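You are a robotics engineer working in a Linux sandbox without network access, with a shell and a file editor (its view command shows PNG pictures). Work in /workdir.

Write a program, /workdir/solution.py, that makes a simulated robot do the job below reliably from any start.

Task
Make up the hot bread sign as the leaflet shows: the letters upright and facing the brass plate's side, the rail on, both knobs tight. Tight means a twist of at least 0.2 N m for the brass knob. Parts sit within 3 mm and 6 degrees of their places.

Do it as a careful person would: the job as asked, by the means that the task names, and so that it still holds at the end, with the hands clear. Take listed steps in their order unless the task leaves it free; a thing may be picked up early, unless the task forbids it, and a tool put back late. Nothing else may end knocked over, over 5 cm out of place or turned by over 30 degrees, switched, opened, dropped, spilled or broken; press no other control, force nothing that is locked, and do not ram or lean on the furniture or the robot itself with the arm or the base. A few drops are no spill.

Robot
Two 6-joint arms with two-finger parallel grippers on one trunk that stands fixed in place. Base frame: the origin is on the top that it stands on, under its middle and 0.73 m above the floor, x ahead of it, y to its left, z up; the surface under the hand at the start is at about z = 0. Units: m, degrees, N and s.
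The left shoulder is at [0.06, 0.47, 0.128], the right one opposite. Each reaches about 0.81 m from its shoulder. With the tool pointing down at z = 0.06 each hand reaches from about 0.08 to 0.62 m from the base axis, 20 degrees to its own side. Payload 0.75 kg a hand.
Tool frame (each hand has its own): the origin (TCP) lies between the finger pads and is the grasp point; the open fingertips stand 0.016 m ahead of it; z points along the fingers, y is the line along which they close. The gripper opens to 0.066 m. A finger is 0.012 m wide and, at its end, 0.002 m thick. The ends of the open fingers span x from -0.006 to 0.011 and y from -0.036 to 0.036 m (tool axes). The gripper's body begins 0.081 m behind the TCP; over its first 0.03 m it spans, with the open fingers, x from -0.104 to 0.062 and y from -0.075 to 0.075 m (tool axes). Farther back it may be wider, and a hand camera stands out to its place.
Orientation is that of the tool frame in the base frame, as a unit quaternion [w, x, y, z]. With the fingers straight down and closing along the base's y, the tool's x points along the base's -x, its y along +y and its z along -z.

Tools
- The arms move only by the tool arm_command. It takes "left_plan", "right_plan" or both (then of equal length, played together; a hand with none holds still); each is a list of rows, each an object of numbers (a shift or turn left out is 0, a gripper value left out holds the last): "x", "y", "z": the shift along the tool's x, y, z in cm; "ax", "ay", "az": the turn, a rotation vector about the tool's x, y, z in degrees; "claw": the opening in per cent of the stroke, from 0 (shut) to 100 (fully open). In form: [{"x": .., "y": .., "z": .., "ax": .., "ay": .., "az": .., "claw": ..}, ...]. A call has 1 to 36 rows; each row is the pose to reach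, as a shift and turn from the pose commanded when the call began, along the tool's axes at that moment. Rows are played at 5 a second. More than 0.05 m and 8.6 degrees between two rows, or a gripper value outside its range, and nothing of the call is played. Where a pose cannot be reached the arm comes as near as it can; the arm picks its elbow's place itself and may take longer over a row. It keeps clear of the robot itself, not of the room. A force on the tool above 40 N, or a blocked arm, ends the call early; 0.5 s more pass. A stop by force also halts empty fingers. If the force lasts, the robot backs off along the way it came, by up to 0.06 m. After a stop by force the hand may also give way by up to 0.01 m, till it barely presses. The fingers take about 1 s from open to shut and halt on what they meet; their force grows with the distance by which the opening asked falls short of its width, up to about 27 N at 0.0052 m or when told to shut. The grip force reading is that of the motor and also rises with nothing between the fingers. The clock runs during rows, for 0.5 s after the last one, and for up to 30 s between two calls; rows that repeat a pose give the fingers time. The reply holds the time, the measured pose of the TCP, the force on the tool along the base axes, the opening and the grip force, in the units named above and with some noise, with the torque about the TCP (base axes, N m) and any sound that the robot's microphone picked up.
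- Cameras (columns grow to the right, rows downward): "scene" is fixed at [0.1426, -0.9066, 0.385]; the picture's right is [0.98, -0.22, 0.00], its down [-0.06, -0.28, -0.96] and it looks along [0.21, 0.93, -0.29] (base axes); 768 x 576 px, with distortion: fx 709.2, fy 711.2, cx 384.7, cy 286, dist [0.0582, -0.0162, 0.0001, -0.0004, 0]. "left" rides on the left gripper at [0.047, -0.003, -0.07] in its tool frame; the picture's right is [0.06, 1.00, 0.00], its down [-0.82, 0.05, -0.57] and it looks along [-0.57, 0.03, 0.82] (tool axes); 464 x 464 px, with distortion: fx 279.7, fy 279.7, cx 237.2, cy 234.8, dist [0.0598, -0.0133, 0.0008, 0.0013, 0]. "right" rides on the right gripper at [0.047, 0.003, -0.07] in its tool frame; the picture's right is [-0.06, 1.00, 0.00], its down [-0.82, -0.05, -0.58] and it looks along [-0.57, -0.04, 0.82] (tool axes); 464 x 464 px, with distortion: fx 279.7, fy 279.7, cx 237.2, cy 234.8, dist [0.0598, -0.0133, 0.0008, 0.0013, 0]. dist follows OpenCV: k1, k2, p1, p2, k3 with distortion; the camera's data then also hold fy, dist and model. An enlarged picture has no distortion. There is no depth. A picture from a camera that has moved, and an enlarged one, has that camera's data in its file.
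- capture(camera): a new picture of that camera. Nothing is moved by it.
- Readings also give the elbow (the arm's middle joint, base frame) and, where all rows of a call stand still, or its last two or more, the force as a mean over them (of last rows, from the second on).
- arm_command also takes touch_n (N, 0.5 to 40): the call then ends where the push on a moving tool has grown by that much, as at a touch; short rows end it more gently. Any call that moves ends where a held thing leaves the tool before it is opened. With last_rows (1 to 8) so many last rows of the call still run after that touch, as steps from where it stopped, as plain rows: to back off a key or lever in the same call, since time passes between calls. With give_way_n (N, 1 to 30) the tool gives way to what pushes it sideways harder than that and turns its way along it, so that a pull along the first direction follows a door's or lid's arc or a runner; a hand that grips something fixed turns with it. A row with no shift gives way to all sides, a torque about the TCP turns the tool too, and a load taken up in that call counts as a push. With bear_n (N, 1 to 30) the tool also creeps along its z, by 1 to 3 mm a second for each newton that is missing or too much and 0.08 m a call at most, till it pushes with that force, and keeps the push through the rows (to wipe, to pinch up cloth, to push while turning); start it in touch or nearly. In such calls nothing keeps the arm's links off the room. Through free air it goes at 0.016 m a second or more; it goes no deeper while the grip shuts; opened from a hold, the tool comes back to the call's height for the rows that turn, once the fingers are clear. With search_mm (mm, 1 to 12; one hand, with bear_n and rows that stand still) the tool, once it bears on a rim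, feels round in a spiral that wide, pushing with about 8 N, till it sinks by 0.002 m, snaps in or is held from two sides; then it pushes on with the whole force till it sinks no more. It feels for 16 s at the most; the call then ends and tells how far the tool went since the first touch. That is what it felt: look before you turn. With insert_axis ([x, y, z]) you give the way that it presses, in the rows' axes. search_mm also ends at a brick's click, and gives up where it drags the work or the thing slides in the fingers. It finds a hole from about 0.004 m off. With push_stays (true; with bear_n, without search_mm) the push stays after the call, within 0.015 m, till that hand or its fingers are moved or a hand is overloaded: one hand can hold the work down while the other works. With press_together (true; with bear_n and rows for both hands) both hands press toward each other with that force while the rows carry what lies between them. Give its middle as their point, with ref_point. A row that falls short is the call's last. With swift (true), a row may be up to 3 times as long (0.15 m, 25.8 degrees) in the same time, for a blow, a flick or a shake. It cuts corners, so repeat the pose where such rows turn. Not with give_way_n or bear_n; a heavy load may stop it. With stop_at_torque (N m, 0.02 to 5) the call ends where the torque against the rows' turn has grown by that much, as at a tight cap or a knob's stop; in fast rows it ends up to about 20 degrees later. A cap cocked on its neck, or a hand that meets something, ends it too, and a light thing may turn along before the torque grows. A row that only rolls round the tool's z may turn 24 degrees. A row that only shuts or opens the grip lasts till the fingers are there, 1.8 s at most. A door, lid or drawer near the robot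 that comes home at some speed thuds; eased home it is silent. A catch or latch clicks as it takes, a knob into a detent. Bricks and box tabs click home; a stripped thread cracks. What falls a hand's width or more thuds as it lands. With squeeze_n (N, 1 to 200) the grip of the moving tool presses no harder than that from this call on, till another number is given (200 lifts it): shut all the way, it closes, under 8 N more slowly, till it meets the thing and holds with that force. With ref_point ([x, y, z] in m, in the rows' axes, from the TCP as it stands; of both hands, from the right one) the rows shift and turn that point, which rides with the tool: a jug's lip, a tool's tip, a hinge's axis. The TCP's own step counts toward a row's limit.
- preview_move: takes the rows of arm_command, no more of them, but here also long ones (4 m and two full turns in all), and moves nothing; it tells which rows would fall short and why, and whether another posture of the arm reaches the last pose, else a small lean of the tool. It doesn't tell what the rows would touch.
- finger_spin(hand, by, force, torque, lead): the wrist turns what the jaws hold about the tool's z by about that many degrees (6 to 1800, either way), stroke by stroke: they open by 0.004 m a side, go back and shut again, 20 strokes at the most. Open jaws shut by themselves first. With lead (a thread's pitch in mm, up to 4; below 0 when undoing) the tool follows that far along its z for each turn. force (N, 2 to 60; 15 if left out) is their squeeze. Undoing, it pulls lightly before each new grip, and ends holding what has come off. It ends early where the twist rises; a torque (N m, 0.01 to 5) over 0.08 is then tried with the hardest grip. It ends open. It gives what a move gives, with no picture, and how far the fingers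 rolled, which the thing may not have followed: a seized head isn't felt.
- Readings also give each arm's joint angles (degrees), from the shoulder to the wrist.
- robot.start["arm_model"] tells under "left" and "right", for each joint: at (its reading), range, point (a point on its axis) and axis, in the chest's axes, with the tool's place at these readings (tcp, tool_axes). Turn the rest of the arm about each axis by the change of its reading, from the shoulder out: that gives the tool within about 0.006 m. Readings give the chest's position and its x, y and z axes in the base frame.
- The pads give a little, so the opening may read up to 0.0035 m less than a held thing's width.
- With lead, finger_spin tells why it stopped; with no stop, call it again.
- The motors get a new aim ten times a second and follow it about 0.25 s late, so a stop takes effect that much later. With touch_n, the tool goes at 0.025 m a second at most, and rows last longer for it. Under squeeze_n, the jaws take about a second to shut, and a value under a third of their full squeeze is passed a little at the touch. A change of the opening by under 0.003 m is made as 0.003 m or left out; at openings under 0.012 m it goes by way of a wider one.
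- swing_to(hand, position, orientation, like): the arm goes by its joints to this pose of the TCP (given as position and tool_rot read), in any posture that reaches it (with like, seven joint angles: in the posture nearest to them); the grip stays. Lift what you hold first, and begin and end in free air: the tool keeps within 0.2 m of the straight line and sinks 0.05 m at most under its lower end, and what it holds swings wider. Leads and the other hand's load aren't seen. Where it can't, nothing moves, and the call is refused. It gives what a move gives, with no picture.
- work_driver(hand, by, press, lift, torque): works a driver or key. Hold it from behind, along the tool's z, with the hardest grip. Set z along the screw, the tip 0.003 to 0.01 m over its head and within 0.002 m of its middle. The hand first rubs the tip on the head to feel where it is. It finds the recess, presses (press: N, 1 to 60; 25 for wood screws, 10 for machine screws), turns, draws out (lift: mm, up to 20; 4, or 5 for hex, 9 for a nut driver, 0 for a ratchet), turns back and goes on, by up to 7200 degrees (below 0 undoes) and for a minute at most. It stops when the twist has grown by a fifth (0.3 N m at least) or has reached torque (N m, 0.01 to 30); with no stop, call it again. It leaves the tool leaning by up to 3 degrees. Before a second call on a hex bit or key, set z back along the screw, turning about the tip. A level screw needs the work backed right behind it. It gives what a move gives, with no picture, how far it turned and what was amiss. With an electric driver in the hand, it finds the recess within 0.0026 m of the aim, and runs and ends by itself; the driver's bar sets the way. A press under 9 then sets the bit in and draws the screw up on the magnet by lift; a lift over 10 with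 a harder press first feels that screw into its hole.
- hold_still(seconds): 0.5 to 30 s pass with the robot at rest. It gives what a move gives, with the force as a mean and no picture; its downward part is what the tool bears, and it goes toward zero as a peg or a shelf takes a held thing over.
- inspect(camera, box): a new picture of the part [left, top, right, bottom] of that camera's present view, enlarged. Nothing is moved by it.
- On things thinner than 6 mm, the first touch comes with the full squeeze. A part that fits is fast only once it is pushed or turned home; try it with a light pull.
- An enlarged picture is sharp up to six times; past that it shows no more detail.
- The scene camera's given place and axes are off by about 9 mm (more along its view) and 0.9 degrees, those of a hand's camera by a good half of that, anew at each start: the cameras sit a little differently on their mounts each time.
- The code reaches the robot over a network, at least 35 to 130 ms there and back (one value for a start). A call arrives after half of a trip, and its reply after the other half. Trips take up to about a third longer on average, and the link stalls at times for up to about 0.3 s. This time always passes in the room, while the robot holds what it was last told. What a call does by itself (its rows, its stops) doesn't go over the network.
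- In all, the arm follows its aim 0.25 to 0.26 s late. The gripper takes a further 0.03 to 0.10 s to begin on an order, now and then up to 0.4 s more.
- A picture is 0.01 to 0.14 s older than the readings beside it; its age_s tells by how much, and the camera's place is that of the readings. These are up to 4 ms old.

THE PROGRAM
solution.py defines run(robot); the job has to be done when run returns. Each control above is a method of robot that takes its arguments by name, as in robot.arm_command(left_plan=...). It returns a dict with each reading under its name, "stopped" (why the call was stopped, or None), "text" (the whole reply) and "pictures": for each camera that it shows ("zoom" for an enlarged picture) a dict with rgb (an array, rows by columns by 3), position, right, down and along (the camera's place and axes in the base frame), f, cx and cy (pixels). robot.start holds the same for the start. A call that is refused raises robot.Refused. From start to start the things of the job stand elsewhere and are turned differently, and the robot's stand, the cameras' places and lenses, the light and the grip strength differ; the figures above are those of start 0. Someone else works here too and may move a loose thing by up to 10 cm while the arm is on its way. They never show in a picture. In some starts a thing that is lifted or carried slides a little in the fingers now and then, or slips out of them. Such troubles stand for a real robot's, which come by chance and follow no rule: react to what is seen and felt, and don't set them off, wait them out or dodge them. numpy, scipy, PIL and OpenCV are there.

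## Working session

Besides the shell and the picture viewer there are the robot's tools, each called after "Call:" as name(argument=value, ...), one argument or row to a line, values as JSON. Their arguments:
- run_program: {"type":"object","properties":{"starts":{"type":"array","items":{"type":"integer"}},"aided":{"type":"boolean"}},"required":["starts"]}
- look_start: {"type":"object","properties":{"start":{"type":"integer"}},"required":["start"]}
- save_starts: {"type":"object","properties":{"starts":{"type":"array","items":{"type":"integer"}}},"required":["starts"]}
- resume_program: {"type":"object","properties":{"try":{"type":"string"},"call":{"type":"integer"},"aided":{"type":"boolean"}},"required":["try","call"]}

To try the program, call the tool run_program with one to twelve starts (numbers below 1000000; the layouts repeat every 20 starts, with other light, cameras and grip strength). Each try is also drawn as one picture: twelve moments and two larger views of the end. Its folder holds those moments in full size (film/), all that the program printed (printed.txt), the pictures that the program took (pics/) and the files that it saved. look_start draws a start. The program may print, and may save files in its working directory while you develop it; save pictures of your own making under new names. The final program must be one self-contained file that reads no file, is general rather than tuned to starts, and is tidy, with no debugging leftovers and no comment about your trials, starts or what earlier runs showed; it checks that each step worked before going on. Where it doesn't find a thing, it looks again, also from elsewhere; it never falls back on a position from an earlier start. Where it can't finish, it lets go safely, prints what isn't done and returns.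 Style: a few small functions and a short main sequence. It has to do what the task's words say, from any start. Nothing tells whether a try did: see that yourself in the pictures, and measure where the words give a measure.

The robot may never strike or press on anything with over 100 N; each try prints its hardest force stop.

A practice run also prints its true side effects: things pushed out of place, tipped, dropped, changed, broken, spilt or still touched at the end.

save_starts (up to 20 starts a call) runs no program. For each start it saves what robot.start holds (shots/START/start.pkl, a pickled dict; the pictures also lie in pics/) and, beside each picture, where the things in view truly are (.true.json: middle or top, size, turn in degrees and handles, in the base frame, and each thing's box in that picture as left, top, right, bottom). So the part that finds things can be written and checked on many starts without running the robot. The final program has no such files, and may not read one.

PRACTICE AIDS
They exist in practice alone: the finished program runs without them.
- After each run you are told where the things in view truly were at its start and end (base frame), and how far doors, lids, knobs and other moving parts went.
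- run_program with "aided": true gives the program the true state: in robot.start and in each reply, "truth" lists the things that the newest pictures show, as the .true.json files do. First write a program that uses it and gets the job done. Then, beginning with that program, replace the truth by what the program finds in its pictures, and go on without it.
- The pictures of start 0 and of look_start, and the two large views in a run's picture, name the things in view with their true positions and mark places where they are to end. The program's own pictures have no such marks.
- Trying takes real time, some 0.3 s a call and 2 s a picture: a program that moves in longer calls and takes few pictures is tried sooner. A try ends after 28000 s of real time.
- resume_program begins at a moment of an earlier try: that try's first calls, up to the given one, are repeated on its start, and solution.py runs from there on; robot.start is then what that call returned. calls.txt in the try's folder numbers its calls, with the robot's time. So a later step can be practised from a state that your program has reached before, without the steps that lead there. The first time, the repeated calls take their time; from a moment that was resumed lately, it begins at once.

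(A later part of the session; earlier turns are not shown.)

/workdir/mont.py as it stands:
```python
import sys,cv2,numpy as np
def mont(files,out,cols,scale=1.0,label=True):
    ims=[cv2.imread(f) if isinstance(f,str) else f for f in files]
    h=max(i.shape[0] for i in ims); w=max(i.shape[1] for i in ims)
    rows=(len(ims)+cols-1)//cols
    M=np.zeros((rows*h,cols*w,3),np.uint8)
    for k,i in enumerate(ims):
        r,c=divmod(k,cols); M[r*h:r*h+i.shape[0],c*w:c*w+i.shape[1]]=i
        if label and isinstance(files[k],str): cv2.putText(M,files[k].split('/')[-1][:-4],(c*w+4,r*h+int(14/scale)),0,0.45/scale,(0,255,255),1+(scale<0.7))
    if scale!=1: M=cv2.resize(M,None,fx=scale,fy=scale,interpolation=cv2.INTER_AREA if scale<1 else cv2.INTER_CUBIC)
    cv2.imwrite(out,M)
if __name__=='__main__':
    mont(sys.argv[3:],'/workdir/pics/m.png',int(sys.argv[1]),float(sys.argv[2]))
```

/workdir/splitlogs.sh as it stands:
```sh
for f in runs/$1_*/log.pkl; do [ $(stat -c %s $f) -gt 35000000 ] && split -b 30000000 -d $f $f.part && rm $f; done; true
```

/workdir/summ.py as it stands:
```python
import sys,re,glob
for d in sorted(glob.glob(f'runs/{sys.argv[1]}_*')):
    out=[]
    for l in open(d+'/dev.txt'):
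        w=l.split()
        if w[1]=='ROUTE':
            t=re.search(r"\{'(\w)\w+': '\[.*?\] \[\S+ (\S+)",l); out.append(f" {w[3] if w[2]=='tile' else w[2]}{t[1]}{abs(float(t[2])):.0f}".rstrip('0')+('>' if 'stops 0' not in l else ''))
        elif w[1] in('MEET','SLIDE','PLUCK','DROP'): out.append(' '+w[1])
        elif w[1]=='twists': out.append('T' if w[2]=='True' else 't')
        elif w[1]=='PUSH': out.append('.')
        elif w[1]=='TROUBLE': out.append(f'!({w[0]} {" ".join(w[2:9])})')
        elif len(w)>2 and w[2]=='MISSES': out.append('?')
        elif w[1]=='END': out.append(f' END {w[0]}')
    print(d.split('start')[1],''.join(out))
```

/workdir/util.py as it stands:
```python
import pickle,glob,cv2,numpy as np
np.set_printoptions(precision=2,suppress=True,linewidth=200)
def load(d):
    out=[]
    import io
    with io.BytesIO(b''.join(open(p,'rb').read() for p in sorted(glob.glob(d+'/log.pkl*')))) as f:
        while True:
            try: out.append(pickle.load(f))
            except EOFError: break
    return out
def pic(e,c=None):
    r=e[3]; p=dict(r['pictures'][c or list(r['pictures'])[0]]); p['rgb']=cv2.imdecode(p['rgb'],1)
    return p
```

Call:
run_program(
  starts=[201,203,205,206,209,211,213,215,217,218,219,202],
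  aided=true,
)

```text
start 201: the program ran to its end; ended at 1263 s after 1031 calls; force stops 0; side effects: none; picture: runs/038_start201/film.png
truly, at the start (base frame, m): sign base middle [0.266, 0.044, 0.048], turned -74.0 degrees; letter e tile middle [0.357, 0.423, 0.035], turned -90.0 degrees; letter q tile middle [0.357, 0.377, 0.035], turned -90.0 degrees; letter t tile middle [0.417, 0.423, 0.055], turned -90.0 degrees; letter n tile middle [0.417, 0.377, 0.055], turned -90.0 degrees; letter u tile middle [0.18, -0.256, 0.035], turned -81.0 degrees; letter p tile middle [0.187, -0.302, 0.035], turned -81.0 degrees; letter o tile middle [0.239, -0.247, 0.055], turned -81.0 degrees; letter e tile middle [0.246, -0.293, 0.055], turned -81.0 degrees; accented letter a tile middle [0.253, -0.338, 0.055], turned -81.0 degrees; sign rail middle [0.436, 0.031, 0.026], turned -99.0 degrees; brass knob middle [0.182, 0.416, 0.013], turned 164.0 degrees; brass knob middle [0.512, -0.254, 0.013], turned -27.0 degrees; rail rest middle [0.436, 0.031, 0.009], turned -99.0 degrees; letter block middle [0.217, -0.297, 0.018], turned -81.0 degrees; letter f tile middle [0.417, 0.331, 0.055], turned -90.0 degrees
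truly, at the end (base frame, m): sign base middle [0.266, 0.045, 0.048], turned -74.0 degrees; letter e tile middle [0.309, -0.104, 0.045], turned -74.0 degrees; letter q tile middle [0.259, 0.069, 0.045], turned -74.0 degrees; letter t tile middle [0.299, -0.07, 0.045], turned -74.0 degrees; letter n tile middle [0.289, -0.034, 0.045], turned -74.0 degrees; letter u tile middle [0.269, 0.035, 0.045], turned -75.0 degrees; letter p tile middle [0.224, 0.194, 0.045], turned -74.0 degrees; letter o tile middle [0.243, 0.125, 0.045], turned -74.0 degrees; letter e tile middle [0.279, 0.0, 0.045], turned -75.0 degrees; accented letter a tile middle [0.233, 0.159, 0.045], turned -74.0 degrees; sign rail middle [0.267, 0.046, 0.077], turned -74.0 degrees; brass knob middle [0.214, 0.23, 0.098], turned -135.0 degrees; brass knob middle [0.319, -0.139, 0.098], turned -26.0 degrees; letter r tile middle [0.194, -0.347, 0.035], turned -82.0 degrees; letter a tile middle [0.357, 0.331, 0.035], turned -90.0 degrees; letter f tile middle [0.417, 0.331, 0.055], turned -90.0 degrees

start 203: the program ran to its end; ended at 1111 s after 913 calls; force stops 0; side effects: none; picture: runs/038_start203/film.png
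truly, at the start (base frame, m): sign base middle [0.232, 0.102, 0.048], turned -92.0 degrees; letter e tile middle [0.238, 0.479, 0.035], turned -93.0 degrees; letter q tile middle [0.235, 0.433, 0.035], turned -93.0 degrees; letter t tile middle [0.298, 0.476, 0.055], turned -93.0 degrees; letter n tile middle [0.295, 0.43, 0.055], turned -93.0 degrees; letter u tile middle [0.188, -0.16, 0.035], turned -99.0 degrees; letter p tile middle [0.181, -0.206, 0.035], turned -99.0 degrees; letter o tile middle [0.247, -0.17, 0.055], turned -99.0 degrees; letter e tile middle [0.24, -0.216, 0.055], turned -99.0 degrees; accented letter a tile middle [0.232, -0.261, 0.055], turned -99.0 degrees; sign rail middle [0.379, 0.06, 0.026], turned -80.0 degrees; brass knob middle [0.402, 0.536, 0.013], turned -167.0 degrees; brass knob middle [0.381, -0.205, 0.013], turned 154.0 degrees; letter block middle [0.211, -0.211, 0.018], turned -99.0 degrees; rail rest middle [0.379, 0.06, 0.009], turned -80.0 degrees; letter r tile middle [0.173, -0.251, 0.035], turned -99.0 degrees
truly, at the end (base frame, m): sign base middle [0.23, 0.103, 0.048], turned -92.0 degrees; letter e tile middle [0.225, -0.053, 0.045], turned -91.0 degrees; letter q tile middle [0.23, 0.127, 0.045], turned -92.0 degrees; letter t tile middle [0.226, -0.017, 0.045], turned -92.0 degrees; letter n tile middle [0.227, 0.02, 0.045], turned -92.0 degrees; sign rail middle [0.23, 0.103, 0.077], turned -92.0 degrees; brass knob middle [0.235, 0.294, 0.098], turned 113.0 degrees; brass knob middle [0.224, -0.089, 0.098], turned 120.0 degrees; letter f tile middle [0.293, 0.384, 0.055], turned -93.0 degrees; letter a tile middle [0.233, 0.388, 0.035], turned -93.0 degrees; letter block middle [0.266, 0.432, 0.018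], turned -93.0 degrees; letter r tile middle [0.174, -0.251, 0.035], turned -100.0 degrees; letter block middle [0.212, -0.211, 0.018], turned -100.0 degrees

start 205: the program ran to its end; ended at 1351 s after 1058 calls; force stops 0; side effects: none; picture: runs/038_start205/film.png
truly, at the start (base frame, m): sign base middle [0.302, -0.02, 0.048], turned -88.0 degrees; letter e tile middle [0.307, 0.395, 0.035], turned -87.0 degrees; letter q tile middle [0.309, 0.349, 0.035], turned -87.0 degrees; letter t tile middle [0.367, 0.398, 0.055], turned -87.0 degrees; letter n tile middle [0.369, 0.352, 0.055], turned -87.0 degrees; letter u tile middle [0.326, -0.305, 0.035], turned -88.0 degrees; letter p tile middle [0.327, -0.351, 0.035], turned -88.0 degrees; letter o tile middle [0.386, -0.302, 0.055], turned -88.0 degrees; letter e tile middle [0.387, -0.348, 0.055], turned -88.0 degrees; accented letter a tile middle [0.389, -0.394, 0.055], turned -88.0 degrees; sign rail middle [0.403, 0.016, 0.026], turned -95.0 degrees; brass knob middle [0.463, 0.296, 0.013], turned 24.0 degrees; brass knob middle [0.177, -0.189, 0.013], turned -74.0 degrees; rail rest middle [0.422, 0.028, 0.009], turned -86.0 degrees; letter r tile middle [0.329, -0.397, 0.035], turned -88.0 degrees; letter block middle [0.358, -0.349, 0.018], turned -88.0 degrees
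truly, at the end (base frame, m): sign base middle [0.299, -0.018, 0.048], turned -88.0 degrees; sign rail middle [0.3, -0.019, 0.077], turned -88.0 degrees; brass knob middle [0.293, 0.174, 0.098], turned -76.0 degrees; brass knob middle [0.306, -0.21, 0.098], turned -162.0 degrees; letter r tile middle [0.331, -0.396, 0.035], turned -88.0 degrees; letter block middle [0.36, -0.349, 0.018], turned -88.0 degrees; letter f tile middle [0.372, 0.306, 0.055], turned -87.0 degrees; letter a tile middle [0.312, 0.303, 0.035], turned -87.0 degrees; letter block middle [0.34, 0.35, 0.018], turned -87.0 degrees
Setback: the knob is no longer where it was

start 206: the program ran to its end; ended at 1295 s after 1027 calls; force stops 0; side effects: none; picture: runs/038_start206/film.png
truly, at the start (base frame, m): sign base middle [0.331, -0.004, 0.048], turned -91.0 degrees; letter e tile middle [0.213, 0.376, 0.035], turned -74.0 degrees; letter q tile middle [0.226, 0.332, 0.035], turned -74.0 degrees; letter t tile middle [0.271, 0.393, 0.055], turned -74.0 degrees; letter n tile middle [0.284, 0.349, 0.055], turned -74.0 degrees; letter u tile middle [0.22, -0.342, 0.035], turned -104.0 degrees; letter p tile middle [0.209, -0.387, 0.035], turned -104.0 degrees; letter o tile middle [0.278, -0.357, 0.055], turned -104.0 degrees; letter e tile middle [0.267, -0.402, 0.055], turned -104.0 degrees; accented letter a tile middle [0.256, -0.446, 0.055], turned -104.0 degrees; sign rail middle [0.429, -0.025, 0.026], turned -87.0 degrees; brass knob middle [0.143, -0.003, 0.013], turned -7.0 degrees; brass knob middle [0.45, -0.362, 0.013], turned -107.0 degrees; letter block middle [0.238, -0.394, 0.018], turned -104.0 degrees; letter f tile middle [0.297, 0.304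, 0.055], turned -74.0 degrees; letter r tile middle [0.198, -0.432, 0.035], turned -104.0 degrees
truly, at the end (base frame, m): sign base middle [0.327, -0.004, 0.048], turned -91.0 degrees; letter e tile middle [0.325, -0.159, 0.045], turned -91.0 degrees; letter q tile middle [0.327, 0.02, 0.045], turned -91.0 degrees; letter t tile middle [0.326, -0.124, 0.045], turned -91.0 degrees; letter n tile middle [0.326, -0.087, 0.045], turned -91.0 degrees; letter u tile middle [0.327, -0.016, 0.045], turned -92.0 degrees; letter p tile middle [0.329, 0.15, 0.045], turned -91.0 degrees; letter o tile middle [0.328, 0.078, 0.045], turned -90.0 degrees; letter e tile middle [0.326, -0.051, 0.045], turned -91.0 degrees; accented letter a tile middle [0.328, 0.115, 0.045], turned -90.0 degrees; sign rail middle [0.328, -0.005, 0.077], turned -91.0 degrees; brass knob middle [0.329, 0.188, 0.098], turned -112.0 degrees; brass knob middle [0.325, -0.196, 0.098], turned -124.0 degrees; letter f tile middle [0.297, 0.305, 0.055], turned -74.0 degrees; letter block middle [0.255, 0.34, 0.018], turned -74.0 degrees; letter r tile middle [0.198, -0.432, 0.035], turned -104.0 degrees

start 209: the program ran to its end; ended at 1162 s after 956 calls; force stops 0; side effects: none; picture: runs/038_start209/film.png
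truly, at the start (base frame, m): sign base middle [0.202, -0.068, 0.048], turned -92.0 degrees; letter e tile middle [0.339, 0.402, 0.035], turned -118.0 degrees; letter q tile middle [0.318, 0.361, 0.035], turned -118.0 degrees; letter t tile middle [0.392, 0.373, 0.055], turned -118.0 degrees; letter n tile middle [0.371, 0.333, 0.055], turned -118.0 degrees; letter u tile middle [0.361, -0.306, 0.035], turned -85.0 degrees; letter p tile middle [0.365, -0.352, 0.035], turned -85.0 degrees; letter o tile middle [0.421, -0.301, 0.055], turned -85.0 degrees; letter e tile middle [0.425, -0.347, 0.055], turned -85.0 degrees; accented letter a tile middle [0.428, -0.393, 0.055], turned -85.0 degrees; sign rail middle [0.376, 0.029, 0.026], turned -67.0 degrees; brass knob middle [0.107, 0.297, 0.013], turned 139.0 degrees; brass knob middle [0.4, -0.209, 0.013], turned -95.0 degrees; letter r tile middle [0.369, -0.398, 0.035], turned -85.0 degrees; letter block middle [0.395, -0.349, 0.018], turned -85.0 degrees; rail rest middle [0.403, 0.009, 0.009], turned -75.0 degrees
truly, at the end (base frame, m): sign base middle [0.2, -0.068, 0.048], turned -92.0 degrees; letter u tile middle [0.199, -0.079, 0.045], turned -92.0 degrees; letter p tile middle [0.204, 0.087, 0.045], turned -92.0 degrees; letter o tile middle [0.202, 0.015, 0.045], turned -92.0 degrees; letter e tile middle [0.197, -0.116, 0.045], turned -92.0 degrees; accented letter a tile middle [0.203, 0.051, 0.045], turned -92.0 degrees; sign rail middle [0.199, -0.069, 0.077], turned -92.0 degrees; brass knob middle [0.206, 0.124, 0.098], turned 29.0 degrees; brass knob middle [0.193, -0.26, 0.098], turned -108.0 degrees; letter r tile middle [0.369, -0.398, 0.035], turned -85.0 degrees; letter f tile middle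 [0.349, 0.292, 0.055], turned -118.0 degrees; letter block middle [0.345, 0.347, 0.018], turned -118.0 degrees; letter block middle [0.395, -0.35, 0.018], turned -85.0 degrees

start 211: the program ran to its end; ended at 1267 s after 1012 calls; force stops 0; side effects: none; picture: runs/038_start211/film.png
truly, at the start (base frame, m): sign base middle [0.227, 0.121, 0.048], turned -87.0 degrees; letter e tile middle [0.215, 0.541, 0.035], turned -79.0 degrees; letter q tile middle [0.224, 0.496, 0.035], turned -79.0 degrees; letter t tile middle [0.274, 0.553, 0.055], turned -79.0 degrees; letter n tile middle [0.283, 0.507, 0.055], turned -79.0 degrees; letter u tile middle [0.194, -0.157, 0.035], turned -100.0 degrees; letter p tile middle [0.186, -0.202, 0.035], turned -100.0 degrees; letter o tile middle [0.253, -0.167, 0.055], turned -100.0 degrees; letter e tile middle [0.245, -0.212, 0.055], turned -100.0 degrees; accented letter a tile middle [0.237, -0.258, 0.055], turned -100.0 degrees; sign rail middle [0.351, 0.103, 0.026], turned 94.0 degrees; brass knob middle [0.001, 0.143, 0.013], turned -117.0 degrees; brass knob middle [0.357, -0.248, 0.013], turned 91.0 degrees; letter block middle [0.216, -0.207, 0.018], turned -100.0 degrees; rail rest middle [0.358, 0.122, 0.009], turned -86.0 degrees; leaflet middle [0.54, 0.02, 0.133], turned -96.0 degrees
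truly, at the end (base frame, m): sign base middle [0.225, 0.12, 0.048], turned -87.0 degrees; letter e tile middle [0.233, -0.035, 0.045], turned -87.0 degrees; letter q tile middle [0.224, 0.145, 0.045], turned -87.0 degrees; letter t tile middle [0.231, 0.001, 0.045], turned -87.0 degrees; letter n tile middle [0.229, 0.038, 0.045], turned -87.0 degrees; letter u tile middle [0.226, 0.11, 0.045], turned -87.0 degrees; letter p tile middle [0.217, 0.275, 0.045], turned -87.0 degrees; letter o tile middle [0.221, 0.203, 0.045], turned -87.0 degrees; letter e tile middle [0.228, 0.074, 0.045], turned -87.0 degrees; sign rail middle [0.225, 0.12, 0.078], turned 93.0 degrees; brass knob middle [0.216, 0.312, 0.098], turned 107.0 degrees; brass knob middle [0.235, -0.071, 0.098], turned 51.0 degrees; letter f tile middle [0.293, 0.462, 0.055], turned -79.0 degrees; letter a tile middle [0.234, 0.451, 0.035], turned -79.0 degrees; letter block middle [0.255, 0.502, 0.018], turned -79.0 degrees; letter r tile middle [0.178, -0.248, 0.035], turned -100.0 degrees

start 213: the program ran to its end; ended at 1194 s after 984 calls; force stops 0; side effects: none; picture: runs/038_start213/film.png
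truly, at the start (base frame, m): sign base middle [0.271, -0.029, 0.048], turned -96.0 degrees; letter e tile middle [0.243, 0.362, 0.035], turned -75.0 degrees; letter q tile middle [0.255, 0.318, 0.035], turned -75.0 degrees; letter t tile middle [0.301, 0.378, 0.055], turned -75.0 degrees; letter n tile middle [0.313, 0.334, 0.055], turned -75.0 degrees; letter u tile middle [0.254, -0.306, 0.035], turned -86.0 degrees; letter p tile middle [0.258, -0.351, 0.035], turned -86.0 degrees; letter o tile middle [0.314, -0.301, 0.055], turned -86.0 degrees; letter e tile middle [0.318, -0.347, 0.055], turned -86.0 degrees; accented letter a tile middle [0.321, -0.393, 0.055], turned -86.0 degrees; sign rail middle [0.478, -0.026, 0.026], turned -91.0 degrees; brass knob middle [0.552, 0.267, 0.013], turned -41.0 degrees; brass knob middle [0.407, -0.187, 0.013], turned -156.0 degrees; rail rest middle [0.455, 0.0, 0.009], turned -96.0 degrees; letter block middle [0.288, -0.349, 0.018], turned -86.0 degrees; letter r tile middle [0.261, -0.397, 0.035], turned -86.0 degrees
truly, at the end (base frame, m): sign base middle [0.27, -0.028, 0.048], turned -95.0 degrees; letter e tile middle [0.255, -0.183, 0.045], turned -95.0 degrees; letter q tile middle [0.272, -0.004, 0.045], turned -96.0 degrees; letter t tile middle [0.258, -0.147, 0.045], turned -95.0 degrees; letter n tile middle [0.262, -0.111, 0.045], turned -95.0 degrees; letter u tile middle [0.268, -0.04, 0.045], turned -95.0 degrees; letter p tile middle [0.284, 0.126, 0.045], turned -95.0 degrees; letter o tile middle [0.278, 0.054, 0.045], turned -95.0 degrees; letter e tile middle [0.265, -0.075, 0.045], turned -96.0 degrees; accented letter a tile middle [0.281, 0.09, 0.045], turned -95.0 degrees; sign rail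 middle [0.27, -0.028, 0.077], turned -95.0 degrees; brass knob middle [0.288, 0.163, 0.098], turned -63.0 degrees; brass knob middle [0.252, -0.22, 0.098], turned -134.0 degrees; letter r tile middle [0.261, -0.397, 0.035], turned -86.0 degrees; letter block middle [0.288, -0.349, 0.018], turned -86.0 degrees; letter f tile middle [0.326, 0.289, 0.055], turned -75.0 degrees

start 215: the program ran to its end; ended at 1318 s after 1080 calls; force stops 0; side effects: none; picture: runs/038_start215/film.png
truly, at the start (base frame, m): sign base middle [0.256, -0.005, 0.048], turned -94.0 degrees; letter e tile middle [0.202, 0.439, 0.035], turned -105.0 degrees; letter q tile middle [0.19, 0.395, 0.035], turned -105.0 degrees; letter t tile middle [0.26, 0.423, 0.055], turned -105.0 degrees; letter n tile middle [0.248, 0.379, 0.055], turned -105.0 degrees; letter u tile middle [0.194, -0.322, 0.035], turned -69.0 degrees; letter p tile middle [0.211, -0.364, 0.035], turned -69.0 degrees; letter o tile middle [0.25, -0.3, 0.055], turned -69.0 degrees; letter e tile middle [0.267, -0.342, 0.055], turned -69.0 degrees; accented letter a tile middle [0.284, -0.385, 0.055], turned -69.0 degrees; sign rail middle [0.405, -0.036, 0.026], turned -90.0 degrees; brass knob middle [0.547, 0.297, 0.013], turned -4.0 degrees; brass knob middle [0.47, -0.346, 0.013], turned -41.0 degrees; letter r tile middle [0.228, -0.407, 0.035], turned -69.0 degrees; letter block middle [0.239, -0.353, 0.018], turned -69.0 degrees; letter block middle [0.219, 0.387, 0.018], turned -105.0 degrees
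truly, at the end (base frame, m): sign base middle [0.254, -0.004, 0.048], turned -95.0 degrees; letter e tile middle [0.24, -0.158, 0.045], turned -95.0 degrees; letter q tile middle [0.255, 0.021, 0.045], turned -95.0 degrees; letter t tile middle [0.243, -0.123, 0.045], turned -95.0 degrees; letter n tile middle [0.246, -0.087, 0.045], turned -95.0 degrees; letter u tile middle [0.252, -0.016, 0.045], turned -95.0 degrees; letter p tile middle [0.266, 0.15, 0.045], turned -95.0 degrees; letter o tile middle [0.26, 0.079, 0.045], turned -95.0 degrees; letter e tile middle [0.249, -0.051, 0.045], turned -95.0 degrees; accented letter a tile middle [0.263, 0.114, 0.045], turned -95.0 degrees; sign rail middle [0.253, -0.004, 0.077], turned -95.0 degrees; brass knob middle [0.27, 0.187, 0.098], turned 23.0 degrees; brass knob middle [0.237, -0.196, 0.098], turned -63.0 degrees; letter r tile middle [0.228, -0.407, 0.035], turned -69.0 degrees; letter f tile middle [0.236, 0.334, 0.055], turned -106.0 degrees; letter block middle [0.22, 0.386, 0.018], turned -105.0 degrees

start 217: the program ran to its end; ended at 1217 s after 986 calls; force stops 0; side effects: none; picture: runs/038_start217/film.png
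truly, at the start (base frame, m): sign base middle [0.203, 0.032, 0.048], turned -83.0 degrees; letter e tile middle [0.212, 0.414, 0.035], turned -105.0 degrees; letter q tile middle [0.201, 0.37, 0.035], turned -105.0 degrees; letter t tile middle [0.27, 0.399, 0.055], turned -105.0 degrees; letter n tile middle [0.259, 0.355, 0.055], turned -105.0 degrees; letter u tile middle [0.146, -0.256, 0.035], turned -78.0 degrees; letter p tile middle [0.156, -0.301, 0.035], turned -78.0 degrees; letter o tile middle [0.205, -0.243, 0.055], turned -78.0 degrees; letter e tile middle [0.215, -0.288, 0.055], turned -78.0 degrees; accented letter a tile middle [0.224, -0.333, 0.055], turned -78.0 degrees; sign rail middle [0.34, 0.044, 0.008], turned 86.0 degrees; brass knob middle [0.513, 0.404, 0.013], turned 160.0 degrees; brass knob middle [0.522, -0.35, 0.013], turned -44.0 degrees; rail rest middle [0.392, 0.076, 0.009], turned -94.0 degrees; leaflet middle [0.585, 0.078, 0.133], turned -79.0 degrees; letter block middle [0.186, -0.295, 0.018], turned -78.0 degrees
truly, at the end (base frame, m): sign base middle [0.201, 0.031, 0.048], turned -84.0 degrees; letter e tile middle [0.218, -0.123, 0.045], turned -83.0 degrees; letter q tile middle [0.197, 0.056, 0.045], turned -84.0 degrees; letter t tile middle [0.214, -0.087, 0.045], turned -84.0 degrees; letter n tile middle [0.21, -0.052, 0.045], turned -83.0 degrees; sign rail middle [0.201, 0.031, 0.078], turned 96.0 degrees; brass knob middle [0.179, 0.222, 0.099], turned 1.0 degrees; brass knob middle [0.222, -0.16, 0.098], turned -55.0 degrees; letter f tile middle [0.248, 0.31, 0.055], turned -105.0 degrees; letter block middle [0.231, 0.362, 0.018], turned -105.0 degrees; letter a tile middle [0.19, 0.325, 0.035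], turned -105.0 degrees; letter r tile middle [0.167, -0.346, 0.035], turned -78.0 degrees; letter block middle [0.187, -0.294, 0.018], turned -78.0 degrees

start 218: the program ran to its end; ended at 1189 s after 953 calls; force stops 0; side effects: none; picture: runs/038_start218/film.png
truly, at the start (base frame, m): sign base middle [0.273, -0.004, 0.048], turned -85.0 degrees; letter e tile middle [0.295, 0.387, 0.035], turned -72.0 degrees; letter q tile middle [0.31, 0.344, 0.035], turned -72.0 degrees; letter t tile middle [0.352, 0.406, 0.055], turned -72.0 degrees; letter n tile middle [0.367, 0.362, 0.055], turned -72.0 degrees; letter u tile middle [0.336, -0.298, 0.035], turned -124.0 degrees; letter p tile middle [0.311, -0.336, 0.035], turned -124.0 degrees; letter o tile middle [0.386, -0.331, 0.055], turned -124.0 degrees; letter e tile middle [0.36, -0.37, 0.055], turned -124.0 degrees; accented letter a tile middle [0.335, -0.408, 0.055], turned -124.0 degrees; sign rail middle [0.158, -0.037, 0.008], turned -91.0 degrees; brass knob middle [0.538, 0.304, 0.013], turned 4.0 degrees; brass knob middle [0.394, -0.18, 0.013], turned -7.0 degrees; rail rest middle [0.38, 0.02, 0.009], turned -90.0 degrees; letter r tile middle [0.285, -0.374, 0.035], turned -124.0 degrees; letter block middle [0.336, -0.353, 0.018], turned -124.0 degrees
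truly, at the end (base frame, m): sign base middle [0.272, -0.004, 0.048], turned -86.0 degrees; letter e tile middle [0.283, -0.159, 0.045], turned -86.0 degrees; letter q tile middle [0.27, 0.021, 0.045], turned -86.0 degrees; letter t tile middle [0.281, -0.123, 0.045], turned -86.0 degrees; letter n tile middle [0.278, -0.087, 0.045], turned -86.0 degrees; letter u tile middle [0.273, -0.015, 0.045], turned -85.0 degrees; letter p tile middle [0.26, 0.15, 0.045], turned -86.0 degrees; letter o tile middle [0.266, 0.079, 0.045], turned -86.0 degrees; letter e tile middle [0.275, -0.052, 0.045], turned -86.0 degrees; accented letter a tile middle [0.263, 0.115, 0.045], turned -86.0 degrees; sign rail middle [0.273, -0.004, 0.078], turned -86.0 degrees; brass knob middle [0.258, 0.187, 0.098], turned -94.0 degrees; brass knob middle [0.286, -0.196, 0.099], turned -44.0 degrees; letter r tile middle [0.285, -0.374, 0.035], turned -124.0 degrees; letter f tile middle [0.381, 0.318, 0.055], turned -72.0 degrees; letter block middle [0.339, 0.353, 0.018], turned -72.0 degrees

start 219: the program ran to its end; ended at 1179 s after 992 calls; force stops 0; side effects: none; picture: runs/038_start219/film.png
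truly, at the start (base frame, m): sign base middle [0.245, 0.0, 0.048], turned -79.0 degrees; letter e tile middle [0.16, 0.351, 0.035], turned -62.0 degrees; letter q tile middle [0.182, 0.31, 0.035], turned -62.0 degrees; letter t tile middle [0.213, 0.379, 0.055], turned -62.0 degrees; letter n tile middle [0.235, 0.339, 0.055], turned -62.0 degrees; letter u tile middle [0.283, -0.285, 0.035], turned -113.0 degrees; letter p tile middle [0.265, -0.327, 0.035], turned -113.0 degrees; letter o tile middle [0.338, -0.309, 0.055], turned -113.0 degrees; letter e tile middle [0.32, -0.351, 0.055], turned -113.0 degrees; accented letter a tile middle [0.302, -0.393, 0.055], turned -113.0 degrees; sign rail middle [0.464, 0.093, 0.008], turned -91.0 degrees; brass knob middle [0.428, 0.361, 0.013], turned 173.0 degrees; brass knob middle [0.416, -0.288, 0.013], turned -138.0 degrees; rail rest middle [0.402, 0.06, 0.009], turned -94.0 degrees; letter r tile middle [0.246, -0.369, 0.035], turned -113.0 degrees; letter block middle [0.293, -0.339, 0.018], turned -113.0 degrees
truly, at the end (base frame, m): sign base middle [0.245, 0.001, 0.048], turned -79.0 degrees; letter e tile middle [0.274, -0.152, 0.045], turned -79.0 degrees; letter q tile middle [0.24, 0.025, 0.045], turned -79.0 degrees; letter t tile middle [0.267, -0.117, 0.045], turned -79.0 degrees; letter n tile middle [0.26, -0.081, 0.045], turned -79.0 degrees; letter u tile middle [0.246, -0.01, 0.045], turned -79.0 degrees; letter p tile middle [0.215, 0.153, 0.045], turned -79.0 degrees; letter o tile middle [0.229, 0.082, 0.045], turned -79.0 degrees; letter e tile middle [0.254, -0.046, 0.045], turned -79.0 degrees; accented letter a tile middle [0.222, 0.118, 0.045], turned -79.0 degrees; sign rail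 middle [0.245, 0.0, 0.078], turned -79.0 degrees; brass knob middle [0.208, 0.189, 0.098], turned 102.0 degrees; brass knob middle [0.281, -0.188, 0.098], turned -109.0 degrees; letter r tile middle [0.247, -0.369, 0.035], turned -114.0 degrees; letter f tile middle [0.257, 0.298, 0.055], turned -62.0 degrees; letter block middle [0.294, -0.339, 0.018], turned -114.0 degrees

start 202: the program ran to its end; ended at 1117 s after 898 calls; force stops 0; side effects: none; picture: runs/038_start202/film.png
truly, at the start (base frame, m): sign base middle [0.25, 0.021, 0.048], turned 73.0 degrees; letter e tile middle [0.307, 0.442, 0.035], turned -79.0 degrees; letter q tile middle [0.316, 0.397, 0.035], turned -79.0 degrees; letter t tile middle [0.366, 0.453, 0.055], turned -79.0 degrees; letter n tile middle [0.375, 0.408, 0.055], turned -79.0 degrees; letter u tile middle [0.376, -0.315, 0.035], turned -53.0 degrees; letter p tile middle [0.403, -0.352, 0.035], turned -53.0 degrees; letter o tile middle [0.424, -0.279, 0.055], turned -53.0 degrees; letter e tile middle [0.451, -0.316, 0.055], turned -53.0 degrees; accented letter a tile middle [0.479, -0.353, 0.055], turned -53.0 degrees; sign rail middle [0.417, 0.07, 0.026], turned -88.0 degrees; brass knob middle [0.498, 0.157, 0.013], turned 89.0 degrees; brass knob middle [0.185, -0.422, 0.013], turned 96.0 degrees; rail rest middle [0.417, 0.07, 0.009], turned -88.0 degrees; leaflet middle [0.648, 0.063, 0.133], turned -86.0 degrees; letter r tile middle [0.43, -0.388, 0.035], turned -53.0 degrees
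truly, at the end (base frame, m): sign base middle [0.249, 0.021, 0.048], turned 74.0 degrees; letter e tile middle [0.263, 0.066, 0.045], turned 74.0 degrees; letter q tile middle [0.243, -0.003, 0.045], turned 74.0 degrees; letter t tile middle [0.283, 0.135, 0.045], turned 74.0 degrees; letter n tile middle [0.273, 0.1, 0.045], turned 74.0 degrees; letter u tile middle [0.253, 0.031, 0.045], turned 74.0 degrees; letter p tile middle [0.206, -0.128, 0.045], turned 74.0 degrees; letter o tile middle [0.226, -0.059, 0.045], turned 74.0 degrees; letter e tile middle [0.294, 0.169, 0.045], turned 74.0 degrees; accented letter a tile middle [0.216, -0.094, 0.045], turned 74.0 degrees; sign rail middle [0.249, 0.02, 0.078], turned -106.0 degrees; brass knob middle [0.304, 0.205, 0.098], turned -152.0 degrees; letter f tile middle [0.384, 0.363, 0.055], turned -79.0 degrees; letter a tile middle [0.325, 0.351, 0.035], turned -79.0 degrees; letter block middle [0.347, 0.402, 0.018], turned -79.0 degrees; letter r tile middle [0.43, -0.388, 0.035], turned -53.0 degrees
Setback: the rail is no longer where it was
```

```bash
cd /workdir; bash splitlogs.sh 038; cp solution.py old/sol038.py; python summ.py 038 | cut -c1-300; python ins2.py 038; ls runs/038_start205 | grep -v "^f[0-9]\|^p[0-9]"; ls runs/038_start205/film
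```

```text
201  Pr>?. Pl.. Ãr>??. Ãl.. Or>???. Ol.. Ql?.. Ur12??.. Er12?.. Nl12.. Tl22??.. El>??. Er.. raill...... knobr..tttttttTT knobl2>. knobl..tttttttTtT END 1031
202  Pr?.. Ãr????.. Or??.. Ql?.. Ur12?.. El????.. Nl.. Tl????.. Er>??. El.. raill..?!(436 the rail is no longer where it) knobr2>. knobr?..tttttttTT knobl?..tttttttTT END 898
203  Pr>?. Pl.. Ãr>??. Ãl.. Or>??. Ol.. Ql?.. Ur22??.. Er12.. Nl?.. Tl12?.. El12??.. raill.. knobr..tttttttTT knobl..tttttttTT END 913
205  Pr>?. Pl... Ãr>??. Ãl.. Or22??.. Ql12?.. Ur??.. Er.. Nl>?. Nr.. Tl>???. Tr.. El>??. Er.. raill.. knobr?!(589 the knob is no longer where it) knobr?..tttttttTT knobl...tttttttT END 1058
206  Pr>?. Pl.. Ãr>??. Ãl.. Or>????. Ol12.. Ql12?.. Ur12??.. Er?.. Nl>??. Nr.. Tl>??. Tr.. El>??. Er.. raill.. knobr..tttttttTT knobl..tttttttT END 1027
209  Pr22?.. Ãr12?.. Or12??.. Ql12?.. Ur??.. Er.. Nl>?. Nr.. Tl>???. Tr.. El>??. Er.. raill.. knobr?..tttttttTtT knobl..tttttttTT END 956
211  Pr>?. Pl.. Ãr>??. Ãl.. Or>??. Ol.. Ql>. Ql.. Ur22??.. Er22?.. Nl?.. Tl12?.. El>?. Er.. raill.. knobr..tttttttTT knobl..tttttttTT END 1012
213  Pr>?. Pl.. Ãr22?.. Or12??.. Ql12?.. Ur??.. Er.. Nl>??. Nr.. Tl>???. Tr.. El>??. Er.. raill.. knobr..tttttttT knobl..tttttttT END 984
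215  Pr>?. Pl.. Ãr>??. Ãl.. Or22??.. Ql>. Ql.. Ur??.. Er.. Nl22.. Tl>??. Tr.. El12>????. Er.. raill.. knobr..tttttttTT knobl..tttttttttTtT END 1080
217  Pr>?. Pl.. Ãr>??. Ãl12.. Or22??... Ql>. Ql.. Ur??.. Er.. Nl12.. Tl22?.. El>??. Er.. raill.. knobr..tttttttTT knobl..tttttttT END 986
218  Pr>???. Pl.. Ãr>????. Ãl.. Or22??.. Ql?.. Ur??.. Er.. Nl22.. Tl>??. Tr.. El>??. Er.. raill.. knobr..tttttttTT knobl2>. knobl..tttttttT END 953
219  Pr>?. Pl.. Ãr>??. Ãl.. Or22??.. Ql?.. Ur??.. Er.. Nl22.. Tl>??. Tr.. El>??. Er.. raill.. knobr..tttttttTT knobl....tttttttTtT END 992
0 0 0.35 9 first ok 1.0 pushes [2, 2, 2, 2, 2, 2] drift 0.05 0.26
0 0.35 0.45 35 first ok 0.97 pushes [2, 2, 2, 2, 2, 3] drift 0.22 0.55
0 0.45 0.49 14 first ok 1.0 pushes [2, 2, 2, 2, 2, 2] drift 0.13 0.31
0 0.49 0.52 13 first ok 1.0 pushes [2, 2, 2, 2, 2, 2] drift 0.04 0.33
0 0.52 0.545 3 first ok 1.0 pushes [2, 2, 2] drift -0.06 0.14
12 0 0.35 1 first ok 1.0 pushes [2] drift 0.41 0.0
12 0.45 0.49 2 first ok 1.0 pushes [2, 2] drift -0.08 0.06
12 0.49 0.52 8 first ok 1.0 pushes [2, 2, 2, 2, 2, 2] drift -0.13 0.25
12 0.52 0.545 7 first ok 1.0 pushes [2, 2, 2, 2, 2, 2] drift 0.12 0.3
12 0.545 0.6 1 first ok 1.0 pushes [2] drift -0.26 0.0
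22 0.49 0.52 1 first ok 1.0 pushes [2] drift -0.38 0.0
22 0.52 0.545 11 first ok 1.0 pushes [2, 2, 2, 2, 2, 2] drift 0.11 0.4
22 0.545 0.6 3 first ok 0.67 pushes [2, 2, 3] drift 0.49 0.42
calls.txt
dev.txt
film
film.png
log.pkl.part00
log.pkl.part01
pics
printed.txt
solution.py
00_0s.png
01_39s.png
02_95s.png
03_143s.png
04_207s.png
05_326s.png
06_453s.png
07_697s.png
08_818s.png
09_955s.png
10_1176s.png
11_1351s.png
```

View /workdir/runs/038_start205/film.png

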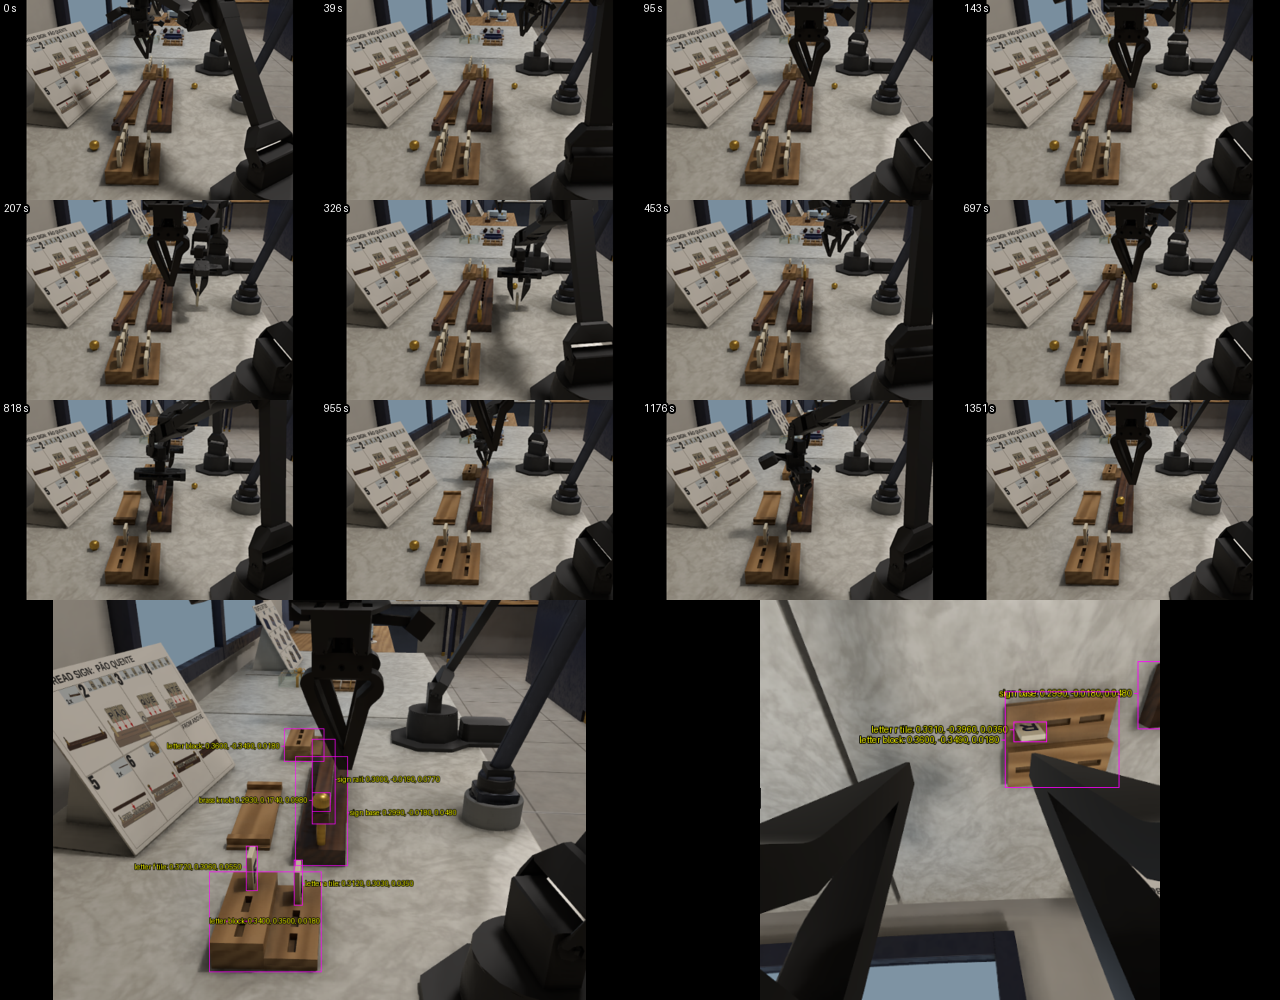

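```bash
cd /workdir && cat > endstate.py <<'E'
import sys
from util import *
X=[36*(k-4)+(11 if k>2 else -11) for k in range(9)]
N=['letter p','accented','letter o','letter q','letter u','letter e','letter n','letter t','letter e']
for d in sorted(glob.glob(f'runs/{sys.argv[1]}_*')):
    last={}
    for n,c,kw,r in load(d):
        ts=r.get('truth',[]); b=[t for t in ts if t['name']=='sign base']
        if not b: continue
        a=np.radians(b[0]['yaw']); R=np.array([[np.cos(a),np.sin(a)],[-np.sin(a),np.cos(a)]])
        for t in ts:
            if 'centre' not in t: continue
            p=R@(np.array(t['centre'][:2])-b[0]['centre'][:2])*1000; z=t['centre'][2]*1000
            for name,x,z0,per in [*zip(N,X,[45]*9,[360]*9),('sign rail',0,77.5,180),('brass knob',-192,98.3,1),('brass knob',192,98.3,1)]:
                if t['name'].startswith(name) and abs(p[0]-x)<15 and abs(p[1])<15:
                    last[name,x]=(n,np.hypot(p[0]-x,p[1]),abs(z-z0),abs((t['yaw']-b[0]['yaw']+per/2)%per-per/2),t['tilt'])
    v=np.array(list(last.values())); print(d,len(v),'oldest',int(v[:,0].min()),'of',n,'max xy,z,yaw,tilt',v[:,1:].max(0))
E
python endstate.py 038; awk '$1>=424 && $1<=452' runs/038_start202/dev.txt | cut -c1-220; python mont.py 2 0.7 runs/038_start202/f435.jpg runs/038_start202/f436.jpg
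```

```text
runs/038_start201 12 oldest 1031 of 1031 max xy,z,yaw,tilt [1.41 0.5  1.   0.  ]
runs/038_start202 12 oldest 898 of 898 max xy,z,yaw,tilt [2.48 0.5  0.   0.  ]
runs/038_start203 12 oldest 913 of 913 max xy,z,yaw,tilt [1.92 0.5  1.   0.  ]
runs/038_start205 12 oldest 1058 of 1058 max xy,z,yaw,tilt [1.41 0.5  0.   0.  ]
runs/038_start206 12 oldest 1027 of 1027 max xy,z,yaw,tilt [1.48 0.5  1.   0.  ]
runs/038_start209 12 oldest 956 of 956 max xy,z,yaw,tilt [1.7 0.5 0.  0. ]
runs/038_start211 12 oldest 1012 of 1012 max xy,z,yaw,tilt [1.08 0.5  0.   0.  ]
runs/038_start213 12 oldest 984 of 984 max xy,z,yaw,tilt [1.69 0.5  1.   0.  ]
runs/038_start215 12 oldest 1080 of 1080 max xy,z,yaw,tilt [1.56 0.5  0.   0.  ]
runs/038_start217 12 oldest 986 of 986 max xy,z,yaw,tilt [2.8 0.7 1.  0. ]
runs/038_start218 12 oldest 953 of 953 max xy,z,yaw,tilt [1.34 0.7  1.   0.  ]
runs/038_start219 12 oldest 992 of 992 max xy,z,yaw,tilt [1.38 0.5  0.   0.  ]
424 l sees base 1.00/66 d[-0. -0. -0.] [-0. -0. -0.] -> [249.4 19.7 -0.1] [0. 0. 73.]
425 r sees base 0.97/216 d[0. -0. -0.] [0. 0. 0.] -> [249.4 19.7 -0.1] [0. 0. 73.]
427 settle 2 [array([0.18, 0.33, -1.31]), array([-0.16, 0.16, -1.94])]
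428 l sees base 1.00/136 d[-0. -0.2 0.2] [-0. -0. -0.] -> [249.5 19.7 -0. ] [0. 0. 73.]
429 r sees base 1.00/188 d[-0.3 0.2 -0.1] [0. 0. -0.] -> [249.4 19.5 -0. ] [0. 0. 73.]
430 settle 1 [array([-0.21, 0.23, -0.49]), array([-0.48, 0.1 , 0.45])]
431 PUSH [(array([-0.15, 0.54, -0.52]), [0.2, -2.8, 5.0]), (array([0.1 , 0.03, -1.92]), [1.7, 5.3, 5.6])]
432 PUSH [(array([-0.24, -0.13, 1.99]), [1.6, -7.3, 13.6]), (array([-0.29, -0.49, 1.93]), [1.3, 3.0, 15.6])]
432 let go at [-0.2 -0.1 69.9] [0. -0. -0.] [(0.0255, [1.6, -7.3, 13.6]), (0.0255, [1.3, 3.0, 15.6])]
435 l sees rail 0.81/197 0.81/197 d[0.7 -0.2 0.2] [0. -0.2 -0. ] -> [0.1 -0. 70.2] [0. -0.2 -0. ]
436 r MISSES rail 0.47/189 0.66/187 -> [0.1 -0. 70.2] [0. -0.2 -0. ]
436 TROUBLE the rail is no longer where it was
444 r sees base 0.70/462 0.70/462 d[-0.7 0.5 -0.7] [0.2 0.1 -0. ] -> [249.6 19.6 -0.1] [0. 0. 73.]
444 SIDE rail 90 True ['0.98/150']
447 r sees base 0.70/503 0.70/503 d[-0. 0.3 0. ] [0.2 0. -0. ] -> [249.7 19.6 -0.1] [0. 0. 73.]
447 SIDE base 90 True ['0.70/503']
```

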